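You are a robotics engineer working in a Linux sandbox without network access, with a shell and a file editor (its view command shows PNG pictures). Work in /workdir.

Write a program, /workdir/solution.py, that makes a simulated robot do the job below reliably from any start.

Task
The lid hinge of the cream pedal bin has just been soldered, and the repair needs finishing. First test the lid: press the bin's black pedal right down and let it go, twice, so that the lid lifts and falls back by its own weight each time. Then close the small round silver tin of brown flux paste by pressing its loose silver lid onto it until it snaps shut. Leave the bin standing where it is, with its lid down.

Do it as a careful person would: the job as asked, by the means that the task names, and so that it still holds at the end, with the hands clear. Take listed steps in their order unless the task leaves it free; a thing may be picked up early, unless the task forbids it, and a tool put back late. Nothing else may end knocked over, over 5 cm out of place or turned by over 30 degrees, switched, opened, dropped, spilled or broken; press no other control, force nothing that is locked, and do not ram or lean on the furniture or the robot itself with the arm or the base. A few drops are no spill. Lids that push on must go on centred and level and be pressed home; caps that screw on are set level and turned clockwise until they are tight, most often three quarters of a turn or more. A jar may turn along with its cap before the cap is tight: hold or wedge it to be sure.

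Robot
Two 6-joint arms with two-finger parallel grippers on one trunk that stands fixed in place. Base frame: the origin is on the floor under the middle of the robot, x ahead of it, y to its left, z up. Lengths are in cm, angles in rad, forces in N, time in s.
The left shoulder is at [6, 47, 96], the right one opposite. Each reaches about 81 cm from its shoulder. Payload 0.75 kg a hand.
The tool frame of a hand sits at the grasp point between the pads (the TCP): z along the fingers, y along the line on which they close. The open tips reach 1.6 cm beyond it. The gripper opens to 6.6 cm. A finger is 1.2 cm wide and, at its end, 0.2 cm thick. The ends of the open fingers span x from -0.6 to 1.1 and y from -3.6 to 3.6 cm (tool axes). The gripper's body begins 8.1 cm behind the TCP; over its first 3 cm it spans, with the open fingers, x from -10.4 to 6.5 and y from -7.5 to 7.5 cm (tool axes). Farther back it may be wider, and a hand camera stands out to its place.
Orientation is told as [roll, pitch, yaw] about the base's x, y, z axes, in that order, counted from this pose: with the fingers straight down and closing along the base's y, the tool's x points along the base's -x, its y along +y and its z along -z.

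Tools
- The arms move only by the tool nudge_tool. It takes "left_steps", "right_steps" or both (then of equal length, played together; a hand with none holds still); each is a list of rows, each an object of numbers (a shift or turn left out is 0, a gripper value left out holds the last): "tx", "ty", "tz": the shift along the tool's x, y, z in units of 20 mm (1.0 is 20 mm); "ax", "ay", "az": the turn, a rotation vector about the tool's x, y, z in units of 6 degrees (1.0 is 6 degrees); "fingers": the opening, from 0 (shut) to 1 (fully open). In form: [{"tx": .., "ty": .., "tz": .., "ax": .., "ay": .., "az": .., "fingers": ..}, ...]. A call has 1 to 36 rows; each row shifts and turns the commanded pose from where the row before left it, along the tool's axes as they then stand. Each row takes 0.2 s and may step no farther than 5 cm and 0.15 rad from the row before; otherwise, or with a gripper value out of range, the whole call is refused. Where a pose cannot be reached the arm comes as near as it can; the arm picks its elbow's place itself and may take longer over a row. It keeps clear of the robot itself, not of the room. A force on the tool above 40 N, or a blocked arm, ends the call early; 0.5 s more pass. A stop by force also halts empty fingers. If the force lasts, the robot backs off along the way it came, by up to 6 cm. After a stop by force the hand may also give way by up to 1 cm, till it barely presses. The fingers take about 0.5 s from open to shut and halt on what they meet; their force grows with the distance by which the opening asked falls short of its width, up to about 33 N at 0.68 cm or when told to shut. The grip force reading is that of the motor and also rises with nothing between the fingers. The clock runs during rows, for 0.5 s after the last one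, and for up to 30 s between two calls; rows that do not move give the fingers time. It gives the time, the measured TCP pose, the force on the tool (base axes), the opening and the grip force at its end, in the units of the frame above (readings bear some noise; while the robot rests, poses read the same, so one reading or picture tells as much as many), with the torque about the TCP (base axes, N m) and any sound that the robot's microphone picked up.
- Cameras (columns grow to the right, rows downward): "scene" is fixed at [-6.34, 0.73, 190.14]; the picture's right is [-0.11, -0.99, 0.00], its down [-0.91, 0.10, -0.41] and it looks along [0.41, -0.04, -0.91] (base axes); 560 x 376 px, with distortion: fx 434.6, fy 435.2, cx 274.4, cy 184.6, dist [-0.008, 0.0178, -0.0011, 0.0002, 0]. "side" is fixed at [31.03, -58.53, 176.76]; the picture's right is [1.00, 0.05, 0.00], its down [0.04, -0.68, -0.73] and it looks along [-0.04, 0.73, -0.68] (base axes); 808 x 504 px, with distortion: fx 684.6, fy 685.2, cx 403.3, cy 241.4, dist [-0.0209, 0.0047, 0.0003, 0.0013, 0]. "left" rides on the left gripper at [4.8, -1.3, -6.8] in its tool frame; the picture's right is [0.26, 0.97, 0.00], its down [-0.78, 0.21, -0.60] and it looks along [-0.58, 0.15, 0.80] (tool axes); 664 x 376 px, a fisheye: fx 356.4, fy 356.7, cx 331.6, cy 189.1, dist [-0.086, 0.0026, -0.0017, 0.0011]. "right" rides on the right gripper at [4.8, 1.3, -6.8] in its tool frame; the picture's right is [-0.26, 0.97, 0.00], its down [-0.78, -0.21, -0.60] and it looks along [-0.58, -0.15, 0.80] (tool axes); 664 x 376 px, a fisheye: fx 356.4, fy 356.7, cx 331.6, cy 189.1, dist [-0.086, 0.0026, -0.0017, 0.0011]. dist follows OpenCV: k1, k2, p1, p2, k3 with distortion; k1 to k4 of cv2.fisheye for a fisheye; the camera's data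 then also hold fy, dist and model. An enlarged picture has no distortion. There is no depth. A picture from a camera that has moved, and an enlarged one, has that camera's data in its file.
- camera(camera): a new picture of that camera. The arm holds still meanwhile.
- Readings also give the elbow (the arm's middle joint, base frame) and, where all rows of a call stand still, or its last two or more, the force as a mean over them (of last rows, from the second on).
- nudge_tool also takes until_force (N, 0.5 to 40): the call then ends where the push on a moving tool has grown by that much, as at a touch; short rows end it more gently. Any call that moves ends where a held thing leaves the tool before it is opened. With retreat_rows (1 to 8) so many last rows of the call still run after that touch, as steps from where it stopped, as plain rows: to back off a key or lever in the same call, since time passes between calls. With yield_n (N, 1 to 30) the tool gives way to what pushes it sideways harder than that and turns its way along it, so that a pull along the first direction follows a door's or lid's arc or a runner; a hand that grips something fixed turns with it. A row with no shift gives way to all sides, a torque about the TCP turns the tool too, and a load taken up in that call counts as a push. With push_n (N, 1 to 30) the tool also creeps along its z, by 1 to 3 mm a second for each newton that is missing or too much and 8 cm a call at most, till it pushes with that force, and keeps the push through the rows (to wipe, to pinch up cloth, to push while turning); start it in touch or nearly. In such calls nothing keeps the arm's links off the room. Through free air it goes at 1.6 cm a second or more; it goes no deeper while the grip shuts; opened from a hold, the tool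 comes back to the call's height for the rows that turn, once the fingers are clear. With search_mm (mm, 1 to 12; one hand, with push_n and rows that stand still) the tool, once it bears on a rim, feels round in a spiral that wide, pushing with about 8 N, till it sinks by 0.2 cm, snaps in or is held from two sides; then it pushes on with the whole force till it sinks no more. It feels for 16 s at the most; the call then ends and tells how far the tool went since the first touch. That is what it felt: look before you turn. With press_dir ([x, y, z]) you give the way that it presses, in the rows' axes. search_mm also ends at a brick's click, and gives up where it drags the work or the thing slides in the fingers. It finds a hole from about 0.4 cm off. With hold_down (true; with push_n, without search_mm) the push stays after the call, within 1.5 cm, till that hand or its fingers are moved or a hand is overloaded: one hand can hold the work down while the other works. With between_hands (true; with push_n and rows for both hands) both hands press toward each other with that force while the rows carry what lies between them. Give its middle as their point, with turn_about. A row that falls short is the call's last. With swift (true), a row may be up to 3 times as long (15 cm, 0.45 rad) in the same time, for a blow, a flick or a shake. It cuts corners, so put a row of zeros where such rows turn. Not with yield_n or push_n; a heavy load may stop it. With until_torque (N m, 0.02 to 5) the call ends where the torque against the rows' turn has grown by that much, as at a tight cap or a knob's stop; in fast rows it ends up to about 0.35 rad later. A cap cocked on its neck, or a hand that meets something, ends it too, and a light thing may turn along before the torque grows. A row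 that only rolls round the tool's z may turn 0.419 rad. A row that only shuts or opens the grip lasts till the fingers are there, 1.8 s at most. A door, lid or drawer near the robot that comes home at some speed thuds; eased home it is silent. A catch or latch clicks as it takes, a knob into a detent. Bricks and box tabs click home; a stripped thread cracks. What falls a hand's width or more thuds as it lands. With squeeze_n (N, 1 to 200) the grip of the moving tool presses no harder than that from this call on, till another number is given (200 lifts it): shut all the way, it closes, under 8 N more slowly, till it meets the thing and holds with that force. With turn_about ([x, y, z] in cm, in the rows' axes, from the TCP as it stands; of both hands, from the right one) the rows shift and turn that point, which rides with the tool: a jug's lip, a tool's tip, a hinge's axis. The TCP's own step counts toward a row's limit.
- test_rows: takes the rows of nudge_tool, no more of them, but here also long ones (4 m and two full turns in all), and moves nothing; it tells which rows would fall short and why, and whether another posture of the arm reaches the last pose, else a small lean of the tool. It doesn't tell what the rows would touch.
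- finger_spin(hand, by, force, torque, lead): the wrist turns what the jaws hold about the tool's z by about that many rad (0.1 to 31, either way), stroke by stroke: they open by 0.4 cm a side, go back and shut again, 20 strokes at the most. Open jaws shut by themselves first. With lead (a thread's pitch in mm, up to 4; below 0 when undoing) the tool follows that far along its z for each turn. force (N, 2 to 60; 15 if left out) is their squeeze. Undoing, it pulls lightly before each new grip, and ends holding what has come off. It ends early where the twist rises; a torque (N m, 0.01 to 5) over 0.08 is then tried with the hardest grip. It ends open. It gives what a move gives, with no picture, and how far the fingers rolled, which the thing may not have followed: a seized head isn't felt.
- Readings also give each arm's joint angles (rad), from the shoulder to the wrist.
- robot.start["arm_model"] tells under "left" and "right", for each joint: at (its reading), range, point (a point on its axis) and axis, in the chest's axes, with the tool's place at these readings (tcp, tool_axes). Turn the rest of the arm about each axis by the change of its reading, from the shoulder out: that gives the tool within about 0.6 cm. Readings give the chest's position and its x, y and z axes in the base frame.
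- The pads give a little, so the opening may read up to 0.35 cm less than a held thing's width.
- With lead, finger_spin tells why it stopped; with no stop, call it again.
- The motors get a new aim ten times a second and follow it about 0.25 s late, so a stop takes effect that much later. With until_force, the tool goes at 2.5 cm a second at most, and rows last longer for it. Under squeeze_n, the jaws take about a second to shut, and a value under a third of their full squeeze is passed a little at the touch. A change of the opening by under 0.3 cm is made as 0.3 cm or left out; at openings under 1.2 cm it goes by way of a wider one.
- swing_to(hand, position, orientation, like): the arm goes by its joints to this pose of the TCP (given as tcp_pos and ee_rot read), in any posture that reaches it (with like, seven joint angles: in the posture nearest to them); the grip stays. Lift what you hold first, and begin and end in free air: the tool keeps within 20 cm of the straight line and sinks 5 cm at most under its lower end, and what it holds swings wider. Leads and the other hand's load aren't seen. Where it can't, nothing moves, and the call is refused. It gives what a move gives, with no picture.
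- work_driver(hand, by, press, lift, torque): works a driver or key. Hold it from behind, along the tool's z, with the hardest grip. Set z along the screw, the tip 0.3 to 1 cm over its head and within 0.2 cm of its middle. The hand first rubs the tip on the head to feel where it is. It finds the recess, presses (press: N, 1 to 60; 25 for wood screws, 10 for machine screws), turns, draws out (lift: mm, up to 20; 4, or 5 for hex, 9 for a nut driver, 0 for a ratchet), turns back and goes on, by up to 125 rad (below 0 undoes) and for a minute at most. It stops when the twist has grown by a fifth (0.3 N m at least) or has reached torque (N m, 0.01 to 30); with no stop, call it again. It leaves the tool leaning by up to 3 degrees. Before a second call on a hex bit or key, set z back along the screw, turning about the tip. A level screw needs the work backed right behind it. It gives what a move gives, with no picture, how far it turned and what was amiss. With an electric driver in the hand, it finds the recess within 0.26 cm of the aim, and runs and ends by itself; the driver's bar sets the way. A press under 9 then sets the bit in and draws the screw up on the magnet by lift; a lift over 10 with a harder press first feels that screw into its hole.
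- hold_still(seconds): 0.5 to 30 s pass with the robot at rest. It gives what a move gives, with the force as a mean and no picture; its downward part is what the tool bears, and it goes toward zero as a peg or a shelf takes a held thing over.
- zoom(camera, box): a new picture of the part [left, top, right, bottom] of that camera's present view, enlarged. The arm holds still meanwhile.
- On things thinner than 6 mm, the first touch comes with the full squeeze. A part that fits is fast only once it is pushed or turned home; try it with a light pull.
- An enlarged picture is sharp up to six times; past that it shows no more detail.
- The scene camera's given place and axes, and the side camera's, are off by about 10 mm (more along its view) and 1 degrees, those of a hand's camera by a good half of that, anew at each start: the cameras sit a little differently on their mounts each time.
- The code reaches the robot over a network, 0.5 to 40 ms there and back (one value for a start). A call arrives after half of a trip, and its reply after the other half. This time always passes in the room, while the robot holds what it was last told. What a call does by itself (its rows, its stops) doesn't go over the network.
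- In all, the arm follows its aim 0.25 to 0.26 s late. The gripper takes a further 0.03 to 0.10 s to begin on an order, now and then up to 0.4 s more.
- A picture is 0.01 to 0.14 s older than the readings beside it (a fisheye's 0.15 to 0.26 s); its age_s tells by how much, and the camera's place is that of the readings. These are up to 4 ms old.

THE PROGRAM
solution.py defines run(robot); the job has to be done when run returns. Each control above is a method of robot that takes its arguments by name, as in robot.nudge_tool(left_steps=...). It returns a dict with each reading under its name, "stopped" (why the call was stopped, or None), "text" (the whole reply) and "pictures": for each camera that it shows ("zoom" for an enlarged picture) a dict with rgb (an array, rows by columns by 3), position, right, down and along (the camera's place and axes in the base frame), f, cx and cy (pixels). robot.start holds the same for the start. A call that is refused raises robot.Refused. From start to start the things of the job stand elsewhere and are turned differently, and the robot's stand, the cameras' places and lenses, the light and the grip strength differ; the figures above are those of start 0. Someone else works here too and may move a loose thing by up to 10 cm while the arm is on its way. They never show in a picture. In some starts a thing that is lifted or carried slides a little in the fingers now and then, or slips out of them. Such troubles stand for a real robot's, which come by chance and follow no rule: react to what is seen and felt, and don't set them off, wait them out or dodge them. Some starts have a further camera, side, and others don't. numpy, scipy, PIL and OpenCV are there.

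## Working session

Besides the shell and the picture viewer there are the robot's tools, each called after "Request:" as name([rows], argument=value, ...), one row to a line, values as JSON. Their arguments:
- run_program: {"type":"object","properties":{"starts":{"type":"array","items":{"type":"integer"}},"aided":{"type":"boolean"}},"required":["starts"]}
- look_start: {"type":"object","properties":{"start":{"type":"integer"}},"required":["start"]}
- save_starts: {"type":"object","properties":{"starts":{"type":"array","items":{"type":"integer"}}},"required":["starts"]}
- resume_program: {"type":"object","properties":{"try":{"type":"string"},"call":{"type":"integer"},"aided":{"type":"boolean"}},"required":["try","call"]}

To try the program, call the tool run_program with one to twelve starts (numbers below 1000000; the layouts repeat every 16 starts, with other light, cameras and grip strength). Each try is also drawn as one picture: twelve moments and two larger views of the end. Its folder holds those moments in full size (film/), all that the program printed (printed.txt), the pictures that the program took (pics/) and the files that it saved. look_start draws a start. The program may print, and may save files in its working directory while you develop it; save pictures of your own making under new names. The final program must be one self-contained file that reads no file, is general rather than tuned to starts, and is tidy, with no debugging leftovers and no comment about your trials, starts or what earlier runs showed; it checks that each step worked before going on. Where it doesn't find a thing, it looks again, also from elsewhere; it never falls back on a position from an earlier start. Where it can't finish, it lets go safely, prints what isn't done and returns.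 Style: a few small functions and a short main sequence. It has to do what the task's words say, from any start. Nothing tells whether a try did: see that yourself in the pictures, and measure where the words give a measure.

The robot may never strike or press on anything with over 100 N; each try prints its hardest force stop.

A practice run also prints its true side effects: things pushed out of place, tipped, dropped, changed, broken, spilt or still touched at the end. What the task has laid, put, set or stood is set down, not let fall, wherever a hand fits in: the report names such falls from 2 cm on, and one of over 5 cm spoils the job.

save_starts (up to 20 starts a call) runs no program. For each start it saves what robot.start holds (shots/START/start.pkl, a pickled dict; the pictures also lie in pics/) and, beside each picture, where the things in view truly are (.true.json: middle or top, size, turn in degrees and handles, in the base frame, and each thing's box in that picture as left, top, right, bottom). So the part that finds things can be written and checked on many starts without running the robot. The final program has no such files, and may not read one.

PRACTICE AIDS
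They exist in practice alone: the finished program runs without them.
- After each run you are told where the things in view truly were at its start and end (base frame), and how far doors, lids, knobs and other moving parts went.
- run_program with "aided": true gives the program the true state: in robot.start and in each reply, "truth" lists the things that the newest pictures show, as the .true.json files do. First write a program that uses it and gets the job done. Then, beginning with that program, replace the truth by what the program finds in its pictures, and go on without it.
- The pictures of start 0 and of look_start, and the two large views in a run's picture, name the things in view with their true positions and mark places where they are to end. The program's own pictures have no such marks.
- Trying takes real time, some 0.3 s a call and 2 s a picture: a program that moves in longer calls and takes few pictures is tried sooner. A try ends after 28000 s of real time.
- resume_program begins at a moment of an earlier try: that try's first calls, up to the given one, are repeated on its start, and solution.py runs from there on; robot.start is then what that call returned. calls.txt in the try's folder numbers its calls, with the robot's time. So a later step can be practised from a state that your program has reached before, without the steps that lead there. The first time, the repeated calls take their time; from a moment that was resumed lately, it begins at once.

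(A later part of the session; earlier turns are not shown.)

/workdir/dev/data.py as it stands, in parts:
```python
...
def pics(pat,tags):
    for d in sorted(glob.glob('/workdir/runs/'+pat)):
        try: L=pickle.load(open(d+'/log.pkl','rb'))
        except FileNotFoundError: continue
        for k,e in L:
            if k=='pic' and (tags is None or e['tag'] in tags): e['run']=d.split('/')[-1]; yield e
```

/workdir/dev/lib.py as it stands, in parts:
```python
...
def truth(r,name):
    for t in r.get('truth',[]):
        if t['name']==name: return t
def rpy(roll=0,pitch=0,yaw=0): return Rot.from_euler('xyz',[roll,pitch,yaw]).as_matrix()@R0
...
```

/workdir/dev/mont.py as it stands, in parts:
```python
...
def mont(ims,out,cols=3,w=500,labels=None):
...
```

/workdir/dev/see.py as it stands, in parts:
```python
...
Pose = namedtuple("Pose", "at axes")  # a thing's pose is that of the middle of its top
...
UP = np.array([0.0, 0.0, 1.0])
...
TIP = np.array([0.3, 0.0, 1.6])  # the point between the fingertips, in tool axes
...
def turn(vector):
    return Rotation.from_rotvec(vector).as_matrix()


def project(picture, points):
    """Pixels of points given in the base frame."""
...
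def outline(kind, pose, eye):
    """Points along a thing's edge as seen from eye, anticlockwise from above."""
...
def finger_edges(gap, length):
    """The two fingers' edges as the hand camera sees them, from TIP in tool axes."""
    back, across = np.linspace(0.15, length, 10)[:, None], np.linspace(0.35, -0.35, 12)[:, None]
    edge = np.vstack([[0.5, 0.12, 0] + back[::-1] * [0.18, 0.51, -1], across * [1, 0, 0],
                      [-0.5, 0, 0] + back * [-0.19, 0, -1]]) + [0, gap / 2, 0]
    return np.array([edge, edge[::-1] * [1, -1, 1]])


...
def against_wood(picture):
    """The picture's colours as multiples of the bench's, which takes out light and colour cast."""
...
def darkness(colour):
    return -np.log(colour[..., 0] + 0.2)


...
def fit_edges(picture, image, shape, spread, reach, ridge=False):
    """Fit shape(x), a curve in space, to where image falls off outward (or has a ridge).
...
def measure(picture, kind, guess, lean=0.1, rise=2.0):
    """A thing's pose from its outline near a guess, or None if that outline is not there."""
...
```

```bash
cd /workdir && ls dev runs && cat dev/see.py
```

```text
dev:
__pycache__
data.py
lib.py
m0.png
m1.png
m2.png
mont.py
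see.py
summ.py
t1.py
t2.py
t3.py
t4.py
t5.py
t6.py
vis.py

runs:
002_start0
003_start7
004_start0
006_start1
006_start11
006_start14
006_start2
006_start3
006_start5
006_start6
006_start9
007_start6
"""Test the pedal bin's lid twice, then press the loose lid onto the flux tin.

The fixed cameras tell roughly where things are. Near a thing, the hand camera measures it
against the fingertips by its known outline, so that the arm's own errors drop out.
Lengths are in cm, angles in rad, forces in N.
"""
from collections import namedtuple

import cv2
import numpy as np
from scipy.ndimage import gaussian_filter1d
from scipy.spatial.transform import Rotation

Pose = namedtuple("Pose", "at axes")  # a thing's pose is that of the middle of its top

BENCH = 90.1
HEIGHT = {"lid": 0.7, "tin": 1.5, "pedal": 4.4}
RADIUS = {"lid": 2.12, "tin": 1.85, "bin": 12.5}
PEDAL_HALF = np.array([2.3, 4.0])
PEDAL_TO_BIN = 15.0
WORK_MIDDLE, WORK_HALF = np.array([42.0, 0.0, BENCH]), (26, 60)
UP = np.array([0.0, 0.0, 1.0])
FINGERS_DOWN = np.diag([-1.0, 1.0, -1.0])
TIP = np.array([0.3, 0.0, 1.6])  # the point between the fingertips, in tool axes


class Trouble(Exception):
    """A step did not work."""


# ---------------------------------------------------------------- geometry

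def unit(v):
    return v / (np.linalg.norm(v, axis=-1, keepdims=True) + 1e-9)


def flat(v):
    return np.asarray(v) * [1.0, 1.0, 0.0]


def apart(a, b):
    return np.linalg.norm(flat(a - b), axis=-1)


def turn(vector):
    return Rotation.from_rotvec(vector).as_matrix()


def project(picture, points):
    """Pixels of points given in the base frame."""
    x, y, z = ((points - picture["position"]) @ picture[axis] for axis in ("right", "down", "along"))
    k, off_axis = picture.get("dist", np.zeros(5)), np.hypot(x, y) + 1e-9
    if picture.get("model") == "fisheye":
        r = np.arctan2(off_axis, z)
        r = r * np.polyval([k[3], k[2], k[1], k[0], 1], r * r)
    else:
        r = off_axis / np.maximum(z, 0.1)
        r = r * np.polyval([k[1], k[0], 1], r * r)
    return np.stack([x, y], -1) * (picture["f"] * r / off_axis)[..., None] + [picture["cx"], picture["cy"]]


def pixels_per_cm(picture, point):
    return picture["f"] / np.linalg.norm(point - picture["position"])


def sample(image, pixels, border=cv2.BORDER_REPLICATE):
    return cv2.remap(image, pixels.astype(np.float32), None, cv2.INTER_LINEAR, borderMode=border)


def in_sight(picture, pixels):
    """Which pixels lie in the picture and are not hidden by the hand or what it holds."""
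    clear = picture.get("clear", np.ones(picture["rgb"].shape[:2], np.float32))
    return sample(clear, pixels, cv2.BORDER_CONSTANT) > 0.9


def outline(kind, pose, eye):
    """Points along a thing's edge as seen from eye, anticlockwise from above."""
    angle = np.linspace(0, 2 * np.pi, 90, endpoint=False)
    ring = np.c_[np.cos(angle), np.sin(angle), 0 * angle]
    if kind != "pedal":
        return pose.at + RADIUS[kind] * ring @ pose.axes.T
    rounding, half = 0.9, np.r_[PEDAL_HALF, 1]
    box = ring / np.abs(ring / half).max(1, keepdims=True)
    core = np.clip(box, rounding - half, half - rounding)
    out = unit(box - core)
    drop = 0.5 + 0.42 * np.tanh(5 * out @ pose.axes.T @ unit(eye - pose.at))
    return pose.at + (core + rounding * out - drop[:, None] * UP) @ pose.axes.T


def finger_edges(gap, length):
    """The two fingers' edges as the hand camera sees them, from TIP in tool axes."""
    back, across = np.linspace(0.15, length, 10)[:, None], np.linspace(0.35, -0.35, 12)[:, None]
    edge = np.vstack([[0.5, 0.12, 0] + back[::-1] * [0.18, 0.51, -1], across * [1, 0, 0],
                      [-0.5, 0, 0] + back * [-0.19, 0, -1]]) + [0, gap / 2, 0]
    return np.array([edge, edge[::-1] * [1, -1, 1]])


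# ---------------------------------------------------------------- seeing

GRID = 6  # pixels per cm in a view from above


def against_wood(picture):
    """The picture's colours as multiples of the bench's, which takes out light and colour cast."""
    rgb = picture["rgb"][::4, ::4].reshape(-1, 3) + 1.0
    warmth = rgb[:, 0] - rgb[:, 2]
    wood = np.median(rgb[warmth >= np.percentile(warmth, 60)], axis=0)
    wood[2] = np.clip(wood[2], 0.42 * wood[0], 0.7 * wood[0])
    return (picture["rgb"] / wood).astype(np.float32)


def greyness(colour):
    return colour[..., 2] - colour[..., 0]


def paleness(colour):
    return (colour[..., 2] + 0.01) / (colour[..., 0] + 0.01)


def darkness(colour):
    return -np.log(colour[..., 0] + 0.2)


def mean_over(image, weights):
    return cv2.filter2D(image, -1, (weights / np.abs(weights).sum()).astype(np.float32))


def patch(half):
    return np.mgrid[-half * GRID:half * GRID + 1, -half * GRID:half * GRID + 1] / GRID


def round_score(kind, colour):
    """How well each spot of a view from above matches the pale lid or the brown-filled tin."""
    tone = cv2.GaussianBlur(np.log(colour + 0.15), (0, 0), 0.7)
    slope = np.gradient(tone, axis=0) + 1j * np.gradient(tone, axis=1)
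    way = (slope ** 2).sum(2) / ((np.abs(slope) ** 2).sum(2) + 0.003)
    x, y = patch(3)
    r, twice = np.hypot(x, y) / RADIUS[kind], 2 * np.arctan2(y, x)
    band, inside = np.abs(r - 1) < 0.15, mean_over(colour, r < 0.7)
    circle = mean_over(way.real, band * np.cos(twice)) + mean_over(way.imag, band * np.sin(twice))
    metal = np.clip((paleness(inside) - 1.35) / 0.45, 0, 1)
    return circle * (metal if kind == "lid" else 1 - metal) * np.clip(inside.max(2) / 0.25 - 0.6, 0, 1)


def pedal_score(yaw, colour):
    """How well each spot matches a dark slab facing that way with the cream bin behind it."""
    x, y = patch(15)
    out, along = x * np.cos(yaw) + y * np.sin(yaw), y * np.cos(yaw) - x * np.sin(yaw)
    dark, cream = darkness(colour), np.float32((paleness(colour) > 1.22) & (colour[..., 0] > 0.55))
    slab, *around = (mean_over(dark, (np.abs(out - a) < c) & (np.abs(along - b) < d)) for a, b, c, d in
                     [(0, 0, 2, 3.6), (3.7, 0, 1, 3.6), (-3.7, 0, 1, 3.6), (0, 5.2, 2, 0.8), (0, -5.2, 2, 0.8)])
    bin_behind = mean_over(cream, (np.hypot(out + PEDAL_TO_BIN, along) < 11) & (out > -13))
    return (2 * slab - np.max(around, 0) - np.mean(around, 0)) * bin_behind


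def candidates(picture, kind, middle, half):
    """The likeliest poses of a thing on a patch of the bench, best first."""
    x, y = np.mgrid[-half[0]:half[0]:1 / GRID, -half[1]:half[1]:1 / GRID]
    spots = np.stack([middle[0] + x, middle[1] + y, 0 * x + BENCH + HEIGHT[kind]], -1)
    pixels, blur = project(picture, spots), 0.35 * pixels_per_cm(picture, middle) / GRID
    colour = sample(cv2.GaussianBlur(against_wood(picture), (0, 0), blur), pixels)
    yaws = np.radians(np.arange(90, 271, 15)) if kind == "pedal" else [0.0]
    score = np.array([pedal_score(yaw, colour) if kind == "pedal" else round_score(kind, colour)
                      for yaw in yaws]) * in_sight(picture, pixels)
    for _ in range(3):
        best, i, j = np.unravel_index(score.argmax(), score.shape)
        if score[best, i, j] < 0.2:
            return
        candidates.score = score[best, i, j]  #DEV
        yield Pose(spots[i, j], turn(yaws[best] * UP))
        score[:, apart(spots, spots[i, j]) < 4] = 0


def fit_edges(picture, image, shape, spread, reach, ridge=False):
    """Fit shape(x), a curve in space, to where image falls off outward (or has a ridge).

    spread tells how far x may stray from zero, reach (cm) how far off the curve may begin.
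    Gives x and the share of the curve in sight that then lies on a clear edge.
    """
    x, image = np.zeros(len(spread)), cv2.GaussianBlur(image, (0, 0), 0.8)
    scale = pixels_per_cm(picture, shape(x).reshape(-1, 3).mean(0))
    close = max(1.5, 0.05 * reach * scale)
    for width in np.geomspace(reach * scale, 2 * close, 8):
        curve = project(picture, shape(x))
        normal = unit(np.gradient(curve, axis=-2)).reshape(-1, 2) @ [[0, 1], [-1, 0]] * -1
        curve = curve.reshape(-1, 2)
        steps = np.arange(-width - 6, width + 6, 0.5)
        strips = sample(image, curve[:, None] + steps[:, None] * normal[:, None])
        edge = -gaussian_filter1d(strips, 3, axis=1, order=1 + ridge, truncate=6)[:, 12:-12]
        shift, seen = steps[12:-12][edge.argmax(1)], in_sight(picture, curve[None])[0]
        if seen.mean() < 0.25:
            return x, 0.0
        strength = seen * np.clip(edge.max(1) / max(np.median(edge.max(1)[seen]), 1e-3), 0, 1)
        slopes = np.array([((project(picture, shape(x + d / 100)).reshape(-1, 2) - curve) * normal).sum(1) * 100
                           for d in np.diag(spread)]).T
        miss = shift
        for _ in range(6):
            weighted = slopes.T * strength / (width ** 2 + (4 * miss) ** 2) * 4
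            step = np.linalg.solve(weighted @ slopes + np.eye(len(x)), weighted @ shift - x / spread)
            miss = shift - slopes @ step
        x = x + step * spread
    return x, np.mean(((np.abs(miss) < close) & (strength > 0.2))[seen])


def measure(picture, kind, guess, lean=0.1, rise=2.0):
    """A thing's pose from its outline near a guess, or None if that outline is not there."""
    def moved(x):
        return Pose(guess.at + x[:3], turn(x[3:]) @ guess.axes)

    colour = against_wood(picture)
    image, reach = (darkness(colour), 2.0) if kind == "pedal" else (greyness(colour), 1.0)
    x, share = fit_edges(picture, image, lambda x: outline(kind, moved(x), picture["position"]),
                         np.array([2, 2, rise, lean, lean, 0.3]), reach, ridge=kind == "tin")
    measure.last = moved(x), share  #DEV
    return moved(x) if share > 0.7 else None
```

```bash
cd /workdir && cat dev/lib.py && cat dev/t6.py && cat dev/data.py && cat dev/mont.py && cat solution.py
```

```text
import numpy as np, pickle
from scipy.spatial.transform import Rotation as Rot
R0=np.diag([-1.,1,-1])
np.set_printoptions(precision=2,suppress=True,linewidth=200)
LOG=[]
def truth(r,name):
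    for t in r.get('truth',[]):
        if t['name']==name: return t
def rpy(roll=0,pitch=0,yaw=0): return Rot.from_euler('xyz',[roll,pitch,yaw]).as_matrix()@R0
class Arm:
    def __init__(s,robot,side):
        s.robot,s.side=robot,side; s.r=robot.start
    def get(s,k): return np.array(s.r[f'{s.side}_{k}'])
    @property
    def p(s): return s.get('tcp_pos')
    @property
    def R(s): return rpy(*s.get('ee_rot'))
    @property
    def F(s): return s.get('ft_force')
    def rows(s,rows,**kw):
        s.r=s.robot.nudge_tool(**{s.side+'_steps':rows},**kw); LOG.append(('move',s.r)); return s.r
    def shift(s,d,R=None,step=2.5,extra=[],**kw):
        R1=s.R; w=np.zeros(3) if R is None else Rot.from_matrix(R1.T@R).as_rotvec()
        d=np.array(d,float)
        n=int(np.clip(np.ceil(max(np.linalg.norm(d)/step,np.linalg.norm(w)/0.1)),1,36-len(extra)))
        rows=[]
        for i in range(n):
            t=(R1@Rot.from_rotvec(w*i/n).as_matrix()).T@d/n/2
            rows.append(dict(zip(('tx','ty','tz','ax','ay','az'),map(float,[*t,*np.degrees(w/n)/6]))))
        return s.rows(rows+extra,**kw)
    def goto(s,p,R=None,**kw): return s.shift(np.array(p)-s.p,R,**kw)
    def grip(s,f,**kw): return s.rows([{'fingers':f}],**kw)
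    def pic(s,tag,cam=None,box=None):
        cam=cam or s.side
        r=s.robot.camera(camera=cam) if box is None else s.robot.zoom(camera=cam,box=[int(b) for b in box])
        p=r['pictures'][cam if box is None else 'zoom']
        LOG.append(('pic',dict(tag=tag,cam=cam,pic=p,state=s.r,truth=r.get('truth'))))
        return p,r
def project(c,P):
    d=np.asarray(P,float)-c['position']; x,y,z=d@c['right'],d@c['down'],d@c['along']
    k=c.get('dist')
    if c.get('model')=='fisheye':
        r=np.hypot(x,y)+1e-9; t=np.arctan2(r,z); g=t*(1+k[0]*t**2+k[1]*t**4+k[2]*t**6+k[3]*t**8)/r; u,v=x*g,y*g
    else:
        u,v=x/z,y/z
        if k is not None:
            r2=u*u+v*v; g=1+k[0]*r2+k[1]*r2**2+k[4]*r2**3
            u,v=u*g+2*k[2]*u*v+k[3]*(r2+2*u*u),v*g+k[2]*(r2+2*v*v)+2*k[3]*u*v
    return np.stack([c['f']*u+c['cx'],c.get('fy',c['f'])*v+c['cy']],-1)
def save(): pickle.dump(LOG,open('log.pkl','wb'))
import sys; sys.path.insert(0,'dev')
from data import pics,truth,rpy; from mont import mont
from see import *
N={'lid':'flux tin lid','tin':'flux tin','pedal':'pedal'}
def hand(e):
    R=rpy(*e['state'][e['cam']+'_ee_rot']); return Pose(np.array(e['state'][e['cam']+'_tcp_pos'])+R@TIP,R)
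def mount(e):
    h=hand(e);pic=e['pic'];edges=finger_edges(6.6,1.5);out=[]
    for st in(0,-1,1):
        st=np.array([st,0,0])
        x,q=fit_edges(pic,darkness(against_wood(pic)),lambda x:h.at+(edges@turn(x[3:]).T-st-x[:3])@h.axes.T,np.array([1,1,1,.01,.01,.01]),1.)
        out.append((q,st+x[:3]))
    return max(out,key=lambda o:o[0])
ims=[];lab=[]
for s in(1,2,3,5,6,9,11,14):
    E=list(pics(f'006_start{s}',['pedal','flux tin','flux tin lid']))
    print(s,'mount',*[np.r_[mount(E[i])] for i in(0,1,4,8,11)])
    for e in E:
        kind={v:k for k,v in N.items()}[e['tag']]; h=hand(e)
        pic=dict(e['pic']); pic['position']=pic['position']+h.axes@mount(E[0] if kind=='pedal' else E[4])[1]
        t=truth(e['state'],e['tag']); T=np.r_[t['centre'][:2],BENCH+HEIGHT[kind]]
        m=None;i=-1
        for i,g in enumerate(candidates(pic,kind,T,(18,18) if kind=='pedal' else (12,12))):
            m=measure(pic,kind,g)
            if m or i==0: last=measure.last
            if m: break
        e['out']=f"{i if m else 'X'} {last[1]:.2f} {last[0].at-T}{np.degrees(last[0].axes[:2,2]).round(1)}"+(f"{np.degrees(np.arctan2(last[0].axes[1,0],last[0].axes[0,0])):.0f}" if kind=='pedal' else '')
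        if not m or last[1]<.8:
            im=pic['rgb'][...,::-1].copy();cv2.polylines(im,[np.int32(project(pic,outline(kind,last[0],pic['position'])))],True,(0,255,0));ims.append(im[:376]);lab.append((s,kind,round(last[1],2)))
    for k in range(3): print('  ',E[4*k]['tag'][-3:],' | '.join(' '.join(e['out'].split()) for e in E[4*k:4*k+4]))
mont(ims[:12],'dev/m0.png',3,500,lab)
import pickle,glob,sys
sys.path.insert(0,'/workdir/dev')
from lib import *
def pics(pat,tags):
    for d in sorted(glob.glob('/workdir/runs/'+pat)):
        try: L=pickle.load(open(d+'/log.pkl','rb'))
        except FileNotFoundError: continue
        for k,e in L:
            if k=='pic' and (tags is None or e['tag'] in tags): e['run']=d.split('/')[-1]; yield e
import sys,cv2,numpy as np,glob
def mont(ims,out,cols=3,w=500,labels=None):
    rs=[]
    for i,im in enumerate(ims):
        im=cv2.resize(im,(w,int(round(w*im.shape[0]/im.shape[1]))),interpolation=cv2.INTER_AREA)
        if im.ndim==2: im=cv2.cvtColor(im,cv2.COLOR_GRAY2BGR)
        if labels: cv2.putText(im,str(labels[i]),(4,16),0,.5,(0,255,0),1,cv2.LINE_AA)
        rs.append(im)
    rows=[]
    for i in range(0,len(rs),cols):
        r=rs[i:i+cols];h=max(x.shape[0] for x in r);o=np.zeros((h,w*cols,3),np.uint8)
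        for j,x in enumerate(r): o[:x.shape[0],j*w:(j+1)*w]=x
        rows.append(o)
    cv2.imwrite(out,np.vstack(rows))
if __name__=='__main__':
    fs=sys.argv[3:]
    mont([cv2.imread(f) for f in fs],'/workdir/dev/m0.png',int(sys.argv[1]),int(sys.argv[2]),[f.replace('runs/','').replace('/pics','')[-40:] for f in fs])
import sys; sys.path.insert(0,'/workdir/dev')
from lib import *
class Hand:
    def __init__(s,robot,side):
        s.robot,s.side,s.reply=robot,side,robot.start
        s.aim=s.pose(); s.lag=np.zeros((2,7))
    def read(s,k): return np.array(s.reply[f'{s.side}_{k}'])
    def pose(s): return s.read('tcp_pos'),rpy(*s.read('ee_rot'))
    def jac(s):
        m=s.robot.start['arm_model'][s.side]; pts=np.array(m['point']+[m['tcp']]); ax=np.array(m['axis'])
        for j,t in enumerate(s.read('joint angles')-m['at']):
            r=Rot.from_rotvec(ax[j]*t); pts[j:]=pts[j]+r.apply(pts[j:]-pts[j]); ax[j:]=r.apply(ax[j:])
        return np.vstack([np.cross(ax,pts[-1]-pts[:-1]).T,ax.T])
    def joints_to(s,p,R):
        p0,R0=s.pose()
        return np.linalg.pinv(s.jac())@np.r_[p-p0,Rot.from_matrix(R@R0.T).as_rotvec()]
    def command(s,p,R,step=2.5):
        p1,R1=s.aim; w=Rot.from_matrix(R1.T@R).as_rotvec(); d=p-p1
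        n=int(np.clip(np.ceil(max(np.linalg.norm(d)/step,np.linalg.norm(w)/0.1)),1,35)); rows=[]
        for i in range(n):
            t=(R1@Rot.from_rotvec(w*i/n).as_matrix()).T@d/n/2
            rows.append(dict(zip(('tx','ty','tz','ax','ay','az'),map(float,[*t,*np.degrees(w/n)/6]))))
        s.reply=s.robot.nudge_tool(**{s.side+'_steps':rows+[{'tx':0}]}); s.aim=p,R
    def go(s,p,R,comp,out):
        p=np.array(p,float); q=s.read('joint angles'); need=s.joints_to(p,R)
        lead=s.jac()@np.where(need>0,s.lag[1],s.lag[0])*comp
        s.command(p+lead[:3],Rot.from_rotvec(lead[3:]).as_matrix()@R)
        moved=s.read('joint angles')-q; lag=s.joints_to(*s.aim)
        s.lag=np.where([moved<-.003,moved>.003],lag,s.lag)
        k=[0,1,3,4,5,6]
        print(comp,p,'err',s.pose()[0]-p,np.degrees(Rot.from_matrix(s.pose()[1]@R.T).as_rotvec()).round(1),'mv',np.int32(moved[k]*1e3),'lag',np.int32(lag[k]*1e3),s.read('ft_force'),file=out)
def run(robot):
    h=Hand(robot,'left'); out=open('notes.txt','w',buffering=1); R=rpy(0,0,-.4)
    for c in([47,20,94],[31,20,94]):
        c=np.array(c,float)
        h.go(c+[-5,5,12],rpy(0.1,-.3,.3),0,out); h.go(c+[-7,0,0],R,0,out)
        for d in([-7,0,0],[0,0,0],[0,0,0],[-.3,.1,0],[0,0,0],[0,.3,0],[0,0,-.5],[0,0,-1],[0,0,-1.3],[0,0,-1.6],[0,0,-1.8],[0,0,-2],[0,0,1]): h.go(c+d,R,1,out)
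```

```bash
cd /workdir && sed -i 's/@ \[\[0, 1\], \[-1, 0\]\] \* -1/@ [[0, 1], [-1, 0]]/' dev/see.py && time python3 dev/t6.py
```

```text
1 mount [ 0.97 -0.32 -0.05  0.45] [ 1.   -0.32 -0.03  0.45] [ 1.    0.32 -0.22  0.33] [ 1.    0.33 -0.21  0.36] [ 1.    0.32 -0.22  0.31]
   dal 1 0.92 [-3.33 -1.04 1.58][11.6 -3.6]165 | 1 0.92 [-2.08 -1.03 1.17][11.8 -4.8]165 | 1 0.83 [-1.72 -1.09 0.55][10.2 -4.1]164 | X 0.83 [-1.72 -1.09 0.55][10.2 -4.1]164
   tin 0 1.00 [-0.88 0.11 -0.05][ 2.4 -0. ] | 0 1.00 [-0.47 0.25 -0.09][1.9 0.9] | 0 1.00 [-0.28 0.13 0.1 ][1.9 1.7] | 0 1.00 [-0.25 0.16 0.07][1.5 2.4]
   lid 0 1.00 [-0.17 -0.31 -0.91][0.3 3.3] | 0 1.00 [-0.08 -0.06 -0.64][0.9 3.3] | 0 1.00 [-0.05 -0.05 -0.31][1.4 3.3] | 0 0.99 [-0.04 -0.04 -0.28][1.6 2.5]
2 mount [ 0.91 -0.03 -0.31  0.03] [ 1.   -0.04 -0.31 -0.03] [1.   0.16 0.38 0.06] [1.   0.14 0.38 0.06] [1.   0.17 0.38 0.03]
   dal 1 0.91 [-2.83 -0.81 2.16][ 9.3 -2.8]166 | 1 0.92 [-1.81 -0.94 1.53][10.2 -3.1]166 | 1 0.88 [-1.51 -0.88 0.99][ 8.5 -2.6]165 | 2 0.88 [-1.04 -0.92 0.44][ 6.4 -1.6]165
   tin 0 1.00 [-0.73 0.02 -0.24][ 2.5 -0.2] | 0 0.82 [ 0.36 -0.93 -0.18][2.1 0. ] | 0 1.00 [-0.24 0.25 -0.08][1.8 1. ] | 0 1.00 [-0.21 0.28 -0.13][1.1 1.8]
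   lid 0 1.00 [-0.22 -0.3 -1.1 ][1. 2.1] | 0 1.00 [-0.09 0. -0.78][1.1 2.2] | 0 1.00 [-0.03 0.15 -0.44][1.6 2.2] | 0 1.00 [-0.03 0.16 -0.41][1.8 1.5]
3 mount [ 1.   -1.08 -0.15  0.85] [ 0.95 -1.06 -0.15  0.84] [ 0.97  0.32 -0.56 -0.71] [ 0.97  0.33 -0.57 -0.71] [ 0.97  0.34 -0.6  -0.75]
   dal 0 0.91 [-2.1 -1.35 2.7 ][ 8.3 -0.7]166 | 0 0.89 [-1.19 -1.2 1.61][ 9.7 -1. ]166 | 0 0.90 [-1.21 -0.84 1.17][ 7.8 -0.6]166 | X 0.43 [4.78 9.07 1. ][-1.1 -2.2]119
   tin 0 1.00 [ 0.06 -0.61 0.1 ][-0.2 -1. ] | 0 1.00 [ 0.01 -0.54 -0.05][-1.7 -0.3] | 0 1.00 [-0.03 -0.44 -0.17][-1.2 0.1] | 0 1.00 [-0.01 -0.41 -0.18][-2.1 1. ]
   lid 0 1.00 [ 0.66 -0.25 -0.79][-2.1 0.2] | 0 1.00 [ 0.46 -0.29 -0.5 ][-2.1 0.3] | 0 1.00 [ 0.3 -0.2 -0.5][-1.5 0.2] | 0 1.00 [ 0.3 -0.18 -0.46][-1.4 -0.1]
5 mount [ 0.91  0.   -0.46 -0.23] [ 1.    0.03 -0.45 -0.24] [ 1.   -0.28  0.34  0.6 ] [ 1.   -0.28  0.33  0.57] [ 1.   -0.26  0.35  0.59]
   dal 1 0.91 [-2.16 -0.9 2.59][ 7.2 -4.1]166 | 1 0.90 [-1.4 -0.68 1.94][ 8.1 -3.2]165 | X 0.43 [4.48 9.8 0.34][-1.3 -3.7]120 | X 0.39 [ 7.41 10.32 0.46][-2.6 -2.8]119
   tin 0 1.00 [-0.89 -0.83 0.05][3. 2.] | 0 1.00 [-0.56 -0.46 -0.08][1.6 2.7] | 0 1.00 [-0.35 -0.48 0.06][1.4 3.3] | 0 1.00 [-0.33 -0.45 0.02][0.5 4. ]
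   lid 0 1.00 [-0.18 -0.8 -0.92][0.1 3.3] | 0 1.00 [-0.06 -0.53 -0.53][0.4 3.6] | 0 1.00 [-0.06 -0.51 -0.32][0.7 3.4] | 0 1.00 [-0.06 -0.5 -0.29][0.7 3. ]
6 mount [ 1.   -0.56 -0.09  0.26] [ 0.98 -0.58 -0.11  0.28] [ 1.   -0.45 -0.09  0.29] [ 1.   -0.45 -0.08  0.26] [ 1.   -0.43 -0.11  0.27]
   dal 0 0.82 [-1.36 1.86 2.75][ 7.7 -2.4]166 | 0 0.83 [-1.22 1.43 1.91][ 9.8 -3.4]166 | 0 0.90 [-1.16 1.06 1.34][ 6.9 -3.1]166 | 0 0.91 [-1.13 0.68 0.75][ 5.7 -2.2]165
   tin 0 1.00 [0.21 0.95 0.11][ 0.6 -2.9] | 0 1.00 [ 0.19 0.57 -0.02][-0.2 -2.7] | 0 1.00 [ 0.15 0.37 -0.11][-0.6 -2.2] | 0 1.00 [ 0.18 0.4 -0.13][-0.8 -1.9]
   lid 0 1.00 [ 0.49 1.03 -0.87][-1.5 -1.8] | 0 1.00 [ 0.39 0.72 -0.56][-0.3 -1.7] | 0 1.00 [ 0.28 0.45 -0.42][-0.3 -1.9] | 0 1.00 [ 0.28 0.47 -0.38][ 0.2 -2.4]
9 mount [ 0.94  0.   -0.31  0.29] [ 1.   -0.02 -0.33  0.29] [ 1.   -0.69  0.83  0.58] [ 1.   -0.67  0.82  0.56] [ 1.   -0.66  0.79  0.55]
   dal 1 0.92 [-2.04 -1.1 2.51][ 6.4 -2.7]166 | 1 0.90 [-1.35 -0.8 1.69][ 7.7 -2.4]166 | X 0.43 [ 3.21 9.44 -0.65][-1.5 -1.6]120 | X 0.38 [10.2 11.17 0.69][-2.2 -4.6]118
   tin 0 1.00 [-0.99 -1.02 0.17][2.5 4.1] | 0 1.00 [-0.65 -0.49 0.01][1.3 4.4] | 0 1.00 [-0.41 -0.51 0.13][0.4 5.3] | 0 1.00 [-0.39 -0.49 0.11][-0.1 5.8]
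   lid 0 1.00 [-0.06 -0.93 -0.77][-0.8 4.9] | 0 1.00 [-0.07 -0.59 -0.51][-0.7 5.6] | 0 1.00 [-0.07 -0.52 -0.3 ][-0.6 5.7] | 0 0.98 [-0.07 -0.51 -0.24][0.3 5. ]
11 mount [ 0.88  0.94  0.29 -1.31] [ 0.97  0.93  0.3  -1.36] [ 1.   -1.09  0.65  0.72] [ 1.   -1.15  0.61  0.76] [ 1.   -1.11  0.6   0.74]
   dal 1 0.89 [-2.49 -0.89 2.55][ 7.6 -5.2]164 | 1 0.92 [-1.8 -0.6 1.62][ 8.7 -5.1]164 | X 0.60 [ 9.29 11.4 1.53][-1.4 -2.4]115 | X 0.31 [7.87 8.56 1.43][-6.7 -4.6]95
   tin 0 1.00 [-0.88 1.16 -0.37][ 5.4 -1.6] | 0 1.00 [-0.17 1.15 -0.38][ 5.1 -1.2] | 0 0.90 [0.1 1.15 0.22][ 5.5 -1.1] | X 0.59 [7.36 0.35 0.17][ 5.2 -2.2]
   lid 0 1.00 [-0.84 0.8 -1.28][4.1 1.2] | 0 1.00 [-0.31 0.85 -0.95][4.8 0.4] | 0 1.00 [-0.08 0.77 -0.36][5.5 0.9] | 0 0.99 [-0.07 0.79 -0.37][5.3 0.7]
14 mount [ 0.92 -0.37  0.31  0.22] [ 1.   -0.4   0.36  0.22] [ 1.    0.63 -0.16 -0.89] [ 1.    0.63 -0.15 -0.88] [ 1.    0.66 -0.19 -0.92]
   dal 0 0.89 [-1.94 -3.01 1.84][ 8.5 -1.9]164 | 0 0.89 [-1.24 -2.18 1.29][10.2 -1.3]162 | 0 0.82 [-0.13 -2.08 0.7 ][15.6 -4.3]163 | 2 0.77 [-0.22 -1.89 0.41][ 4.8 -2.7]167
   tin 0 1.00 [-0.59 -1.28 0.36][0.9 0.8] | 0 1.00 [-0.42 -0.88 0.09][-0. 2.2] | 0 1.00 [-0.33 -0.6 0.05][-0.4 2.9] | 0 1.00 [-0.3 -0.57 0. ][-1.2 3.9]
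   lid 0 1.00 [ 0.38 -1.11 -0.73][-1.6 3.5] | 0 1.00 [ 0.24 -0.86 -0.42][-1.3 3.4] | 0 1.00 [ 0.1 -0.54 -0.35][-1.2 3.2] | 0 1.00 [ 0.1 -0.52 -0.32][-1.1 2.8]
real	0m27.325s
user	0m27.226s
sys	0m0.172s
```

```bash
cd /workdir && cat > dev/t7.py <<'EOF'
import sys; sys.path.insert(0,'dev')
from data import pics,truth,rpy; from mont import mont
import see
from see import *
def hand(e):
    R=rpy(*e['state'][e['cam']+'_ee_rot']); return Pose(np.array(e['state'][e['cam']+'_tcp_pos'])+R@TIP,R)
def mount(e):
    h=hand(e);pic=e['pic'];edges=finger_edges(6.6,1.5);out=[]
    for st in(0,-1,1):
        st=np.array([st,0,0])
        x,q=fit_edges(pic,darkness(against_wood(pic)),lambda x:h.at+(edges@turn(x[3:]).T-st-x[:3])@h.axes.T,np.array([1,1,1,.01,.01,.01]),1.)
        out.append((q,st+x[:3]))
    return max(out,key=lambda o:o[0])
D=[]
for s in(1,2,3,5,6,9,11,14):
    E=list(pics(f'006_start{s}',['pedal']));m=mount(E[1])[1]
    for k,e in enumerate(E):
        pic=dict(e['pic']); pic['position']=pic['position']+hand(e).axes@m
        t=truth(e['state'],'pedal'); T=np.r_[t['centre'][:2],94.5]
        D.append((s,k,pic,T))
print(t)
for half in([2.3,4],[2.5,4.3],[2.3,4.3],[2.5,4.5],[2.3,4.5],[2.2,4.3],[2.7,4.3]):
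    see.PEDAL_HALF=np.array(half);o=[];ims=[]
    for s,k,pic,T in D:
        g=Pose(T,turn(np.radians(165)*UP))
        for _ in range(2):
            measure(pic,'pedal',g); m,q=measure.last; g=Pose(m.at,g.axes)
        o.append(np.r_[m.at-T,np.degrees(m.axes[:2,2]),q])
        if s in(1,3,14):
            im=pic['rgb'][...,::-1].copy();cv2.polylines(im,[np.int32(project(pic,outline('pedal',m,pic['position'])))],True,(0,255,0));ims.append(im)
    print(half);print(np.median(np.reshape(o,(8,4,-1)),0))
    if half==[2.5,4.3]: mont(ims,'dev/m0.png',4,450)
EOF
python3 dev/t7.py
```

```text
{'name': 'pedal', 'centre': [45.5, -8.1, 94.0], 'handles': [[45.2, -8.0, 94.5]], 'moves': 'turns', 'axis': [-0.26, -0.97, 0.0], 'pivot': [69.2, -14.5, 93.7], 'now': -0.0, 'shut_open': [0.0, 6.0]}
[2.3, 4]
[[-2.21 -0.97  2.66  8.37 -2.43  0.91]
 [-1.4  -0.88  1.66  9.84 -3.12  0.9 ]
 [-1.19 -0.82  1.11  8.14 -2.71  0.87]
 [-1.04 -0.5   0.76  5.59 -1.78  0.9 ]]
[2.5, 4.3]
[[-0.81 -0.87  1.22  8.04 -2.81  0.91]
 [-0.43 -0.86  0.64  9.53 -3.3   0.88]
 [-0.4  -0.86  0.49  7.77 -2.61  0.88]
 [-0.28 -0.49  0.33  5.19 -1.86  0.89]]
[2.3, 4.3]
[[-1.03 -0.84  1.41  4.07 -0.98  0.91]
 [-0.64 -0.83  0.76  5.36 -1.22  0.91]
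 [-0.51 -0.78  0.56  6.07 -2.74  0.87]
 [-0.42 -0.46  0.35  2.94 -0.87  0.92]]
[2.5, 4.5]
[[-0.04 -0.79  0.36  5.59 -1.43  0.91]
 [ 0.06 -0.83  0.05  7.12 -2.24  0.89]
 [ 0.08 -0.76  0.06  6.09 -2.84  0.86]
 [ 0.11 -0.46  0.1   3.68 -1.15  0.93]]
[2.3, 4.5]
[[-0.28 -0.74  0.63  1.41  0.6   0.9 ]
 [-0.14 -0.78  0.18  2.3   0.41  0.89]
 [-0.08 -0.74  0.15  4.16 -2.14  0.89]
 [-0.04 -0.43  0.12  1.65 -0.04  0.94]]
[2.2, 4.3]
[[-1.19 -0.81  1.55  1.81  0.36  0.9 ]
 [-0.74 -0.8   0.84  2.92  0.21  0.9 ]
 [-0.59 -0.76  0.6   4.73 -2.38  0.88]
 [-0.53 -0.43  0.38  2.03 -0.14  0.94]]
[2.7, 4.3]
[[-0.65 -0.9   1.08 11.06 -3.81  0.88]
 [-0.28 -0.91  0.54 12.73 -4.46  0.84]
 [-0.29 -0.73  0.43  9.65 -3.59  0.85]
 [-0.13 -0.51  0.28  6.69 -2.5   0.83]]
```

View /workdir/dev/m0.png

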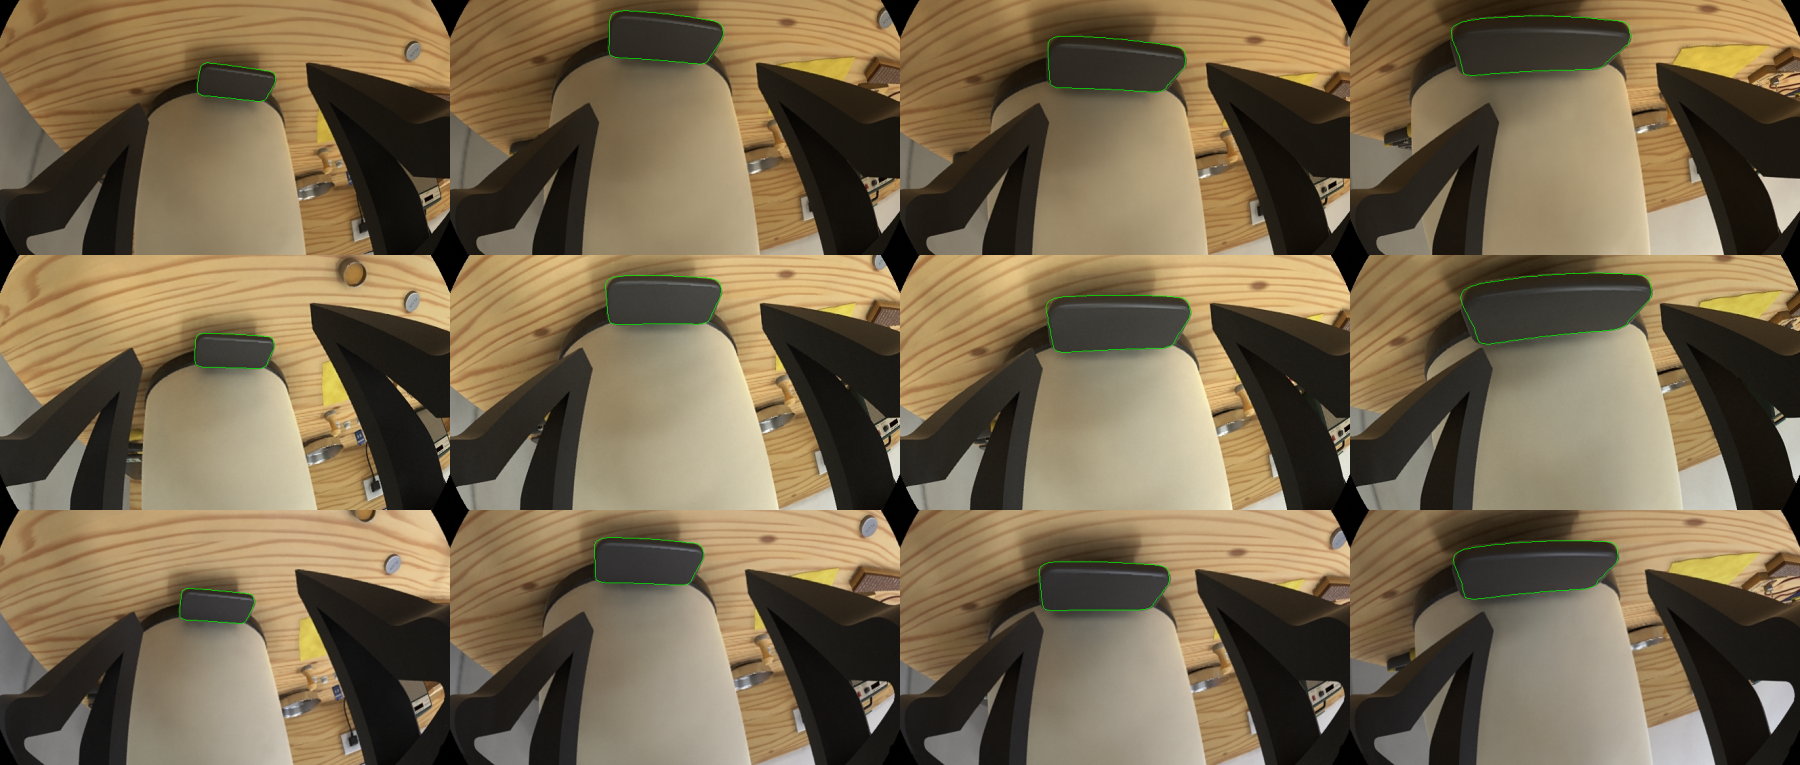

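```bash
cd /workdir && sed -i 's/PEDAL_HALF = np.array(\[2.3, 4.0\])/PEDAL_HALF = np.array([2.25, 4.55])/; s/"lid": 2.12/"lid": 2.05/' dev/see.py && cat dev/t3.py dev/t4.py
```

```text
import sys,time; sys.path.insert(0,'dev')
import glob,pickle,json,numpy as np,see
np.set_printoptions(precision=2,suppress=True,linewidth=200)
N={'lid':'flux tin lid','tin':'flux tin','pedal':'pedal'}
S={}
t0=time.time()
for p in sorted(glob.glob('shots/*/start.pkl')):
    d=pickle.load(open(p,'rb')); th={}
    for f in glob.glob(p[:-9]+'pics/*.true.json'):
        for t in json.load(open(f))['things']: th[t['name']]=t
    for cam in('scene','side'):
        if cam not in d['pictures']: continue
        for k in N:
            c=[(see.apart(q.at,np.array(th[N[k]]['centre'])),see.candidates.score) for q in see.candidates(d['pictures'][cam],k,see.WORK_MIDDLE,see.WORK_HALF)]
            rank=next((i for i,x in enumerate(c) if x[0]<(6 if cam=='scene' else 8)),9)
            S.setdefault((cam,k),[]).append((p.split('/')[1],rank,c[rank] if rank<9 else (np.nan,np.nan),max([x[1] for i,x in enumerate(c) if i!=rank]+[0])))
for k,v in S.items():
    print(k,len(v),'not first:',[(a,b) for a,b,_,_ in v if b],'err',np.nanpercentile([x[2][0] for x in v],[50,90,100]),'score',np.nanpercentile([x[2][1] for x in v],[0,10,50]),'false',np.percentile([x[3] for x in v],[50,90,100]))
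print(time.time()-t0)
import sys,time; sys.path.insert(0,'dev')
import glob,pickle,json,numpy as np,see,cv2
from mont import mont
ims=[];L=sys.argv[1:]
for a in L:
    s,cam=a.split(':')
    d=pickle.load(open(f'shots/{s}/start.pkl','rb'));p=d['pictures'][cam];im=p['rgb'][...,::-1].copy()
    for k,col in(('lid',(255,0,0)),('tin',(0,255,0)),('pedal',(0,0,255))):
        for i,q in enumerate(see.candidates(p,k,see.WORK_MIDDLE,see.WORK_HALF)):
            cv2.polylines(im,[np.int32(see.project(p,see.outline(k,q,p['position'])))],True,col,2 if i==0 else 1)
    ims.append(im);print(a,see.wood_colour(p))
mont(ims,'dev/m0.png',3,500,L)
```

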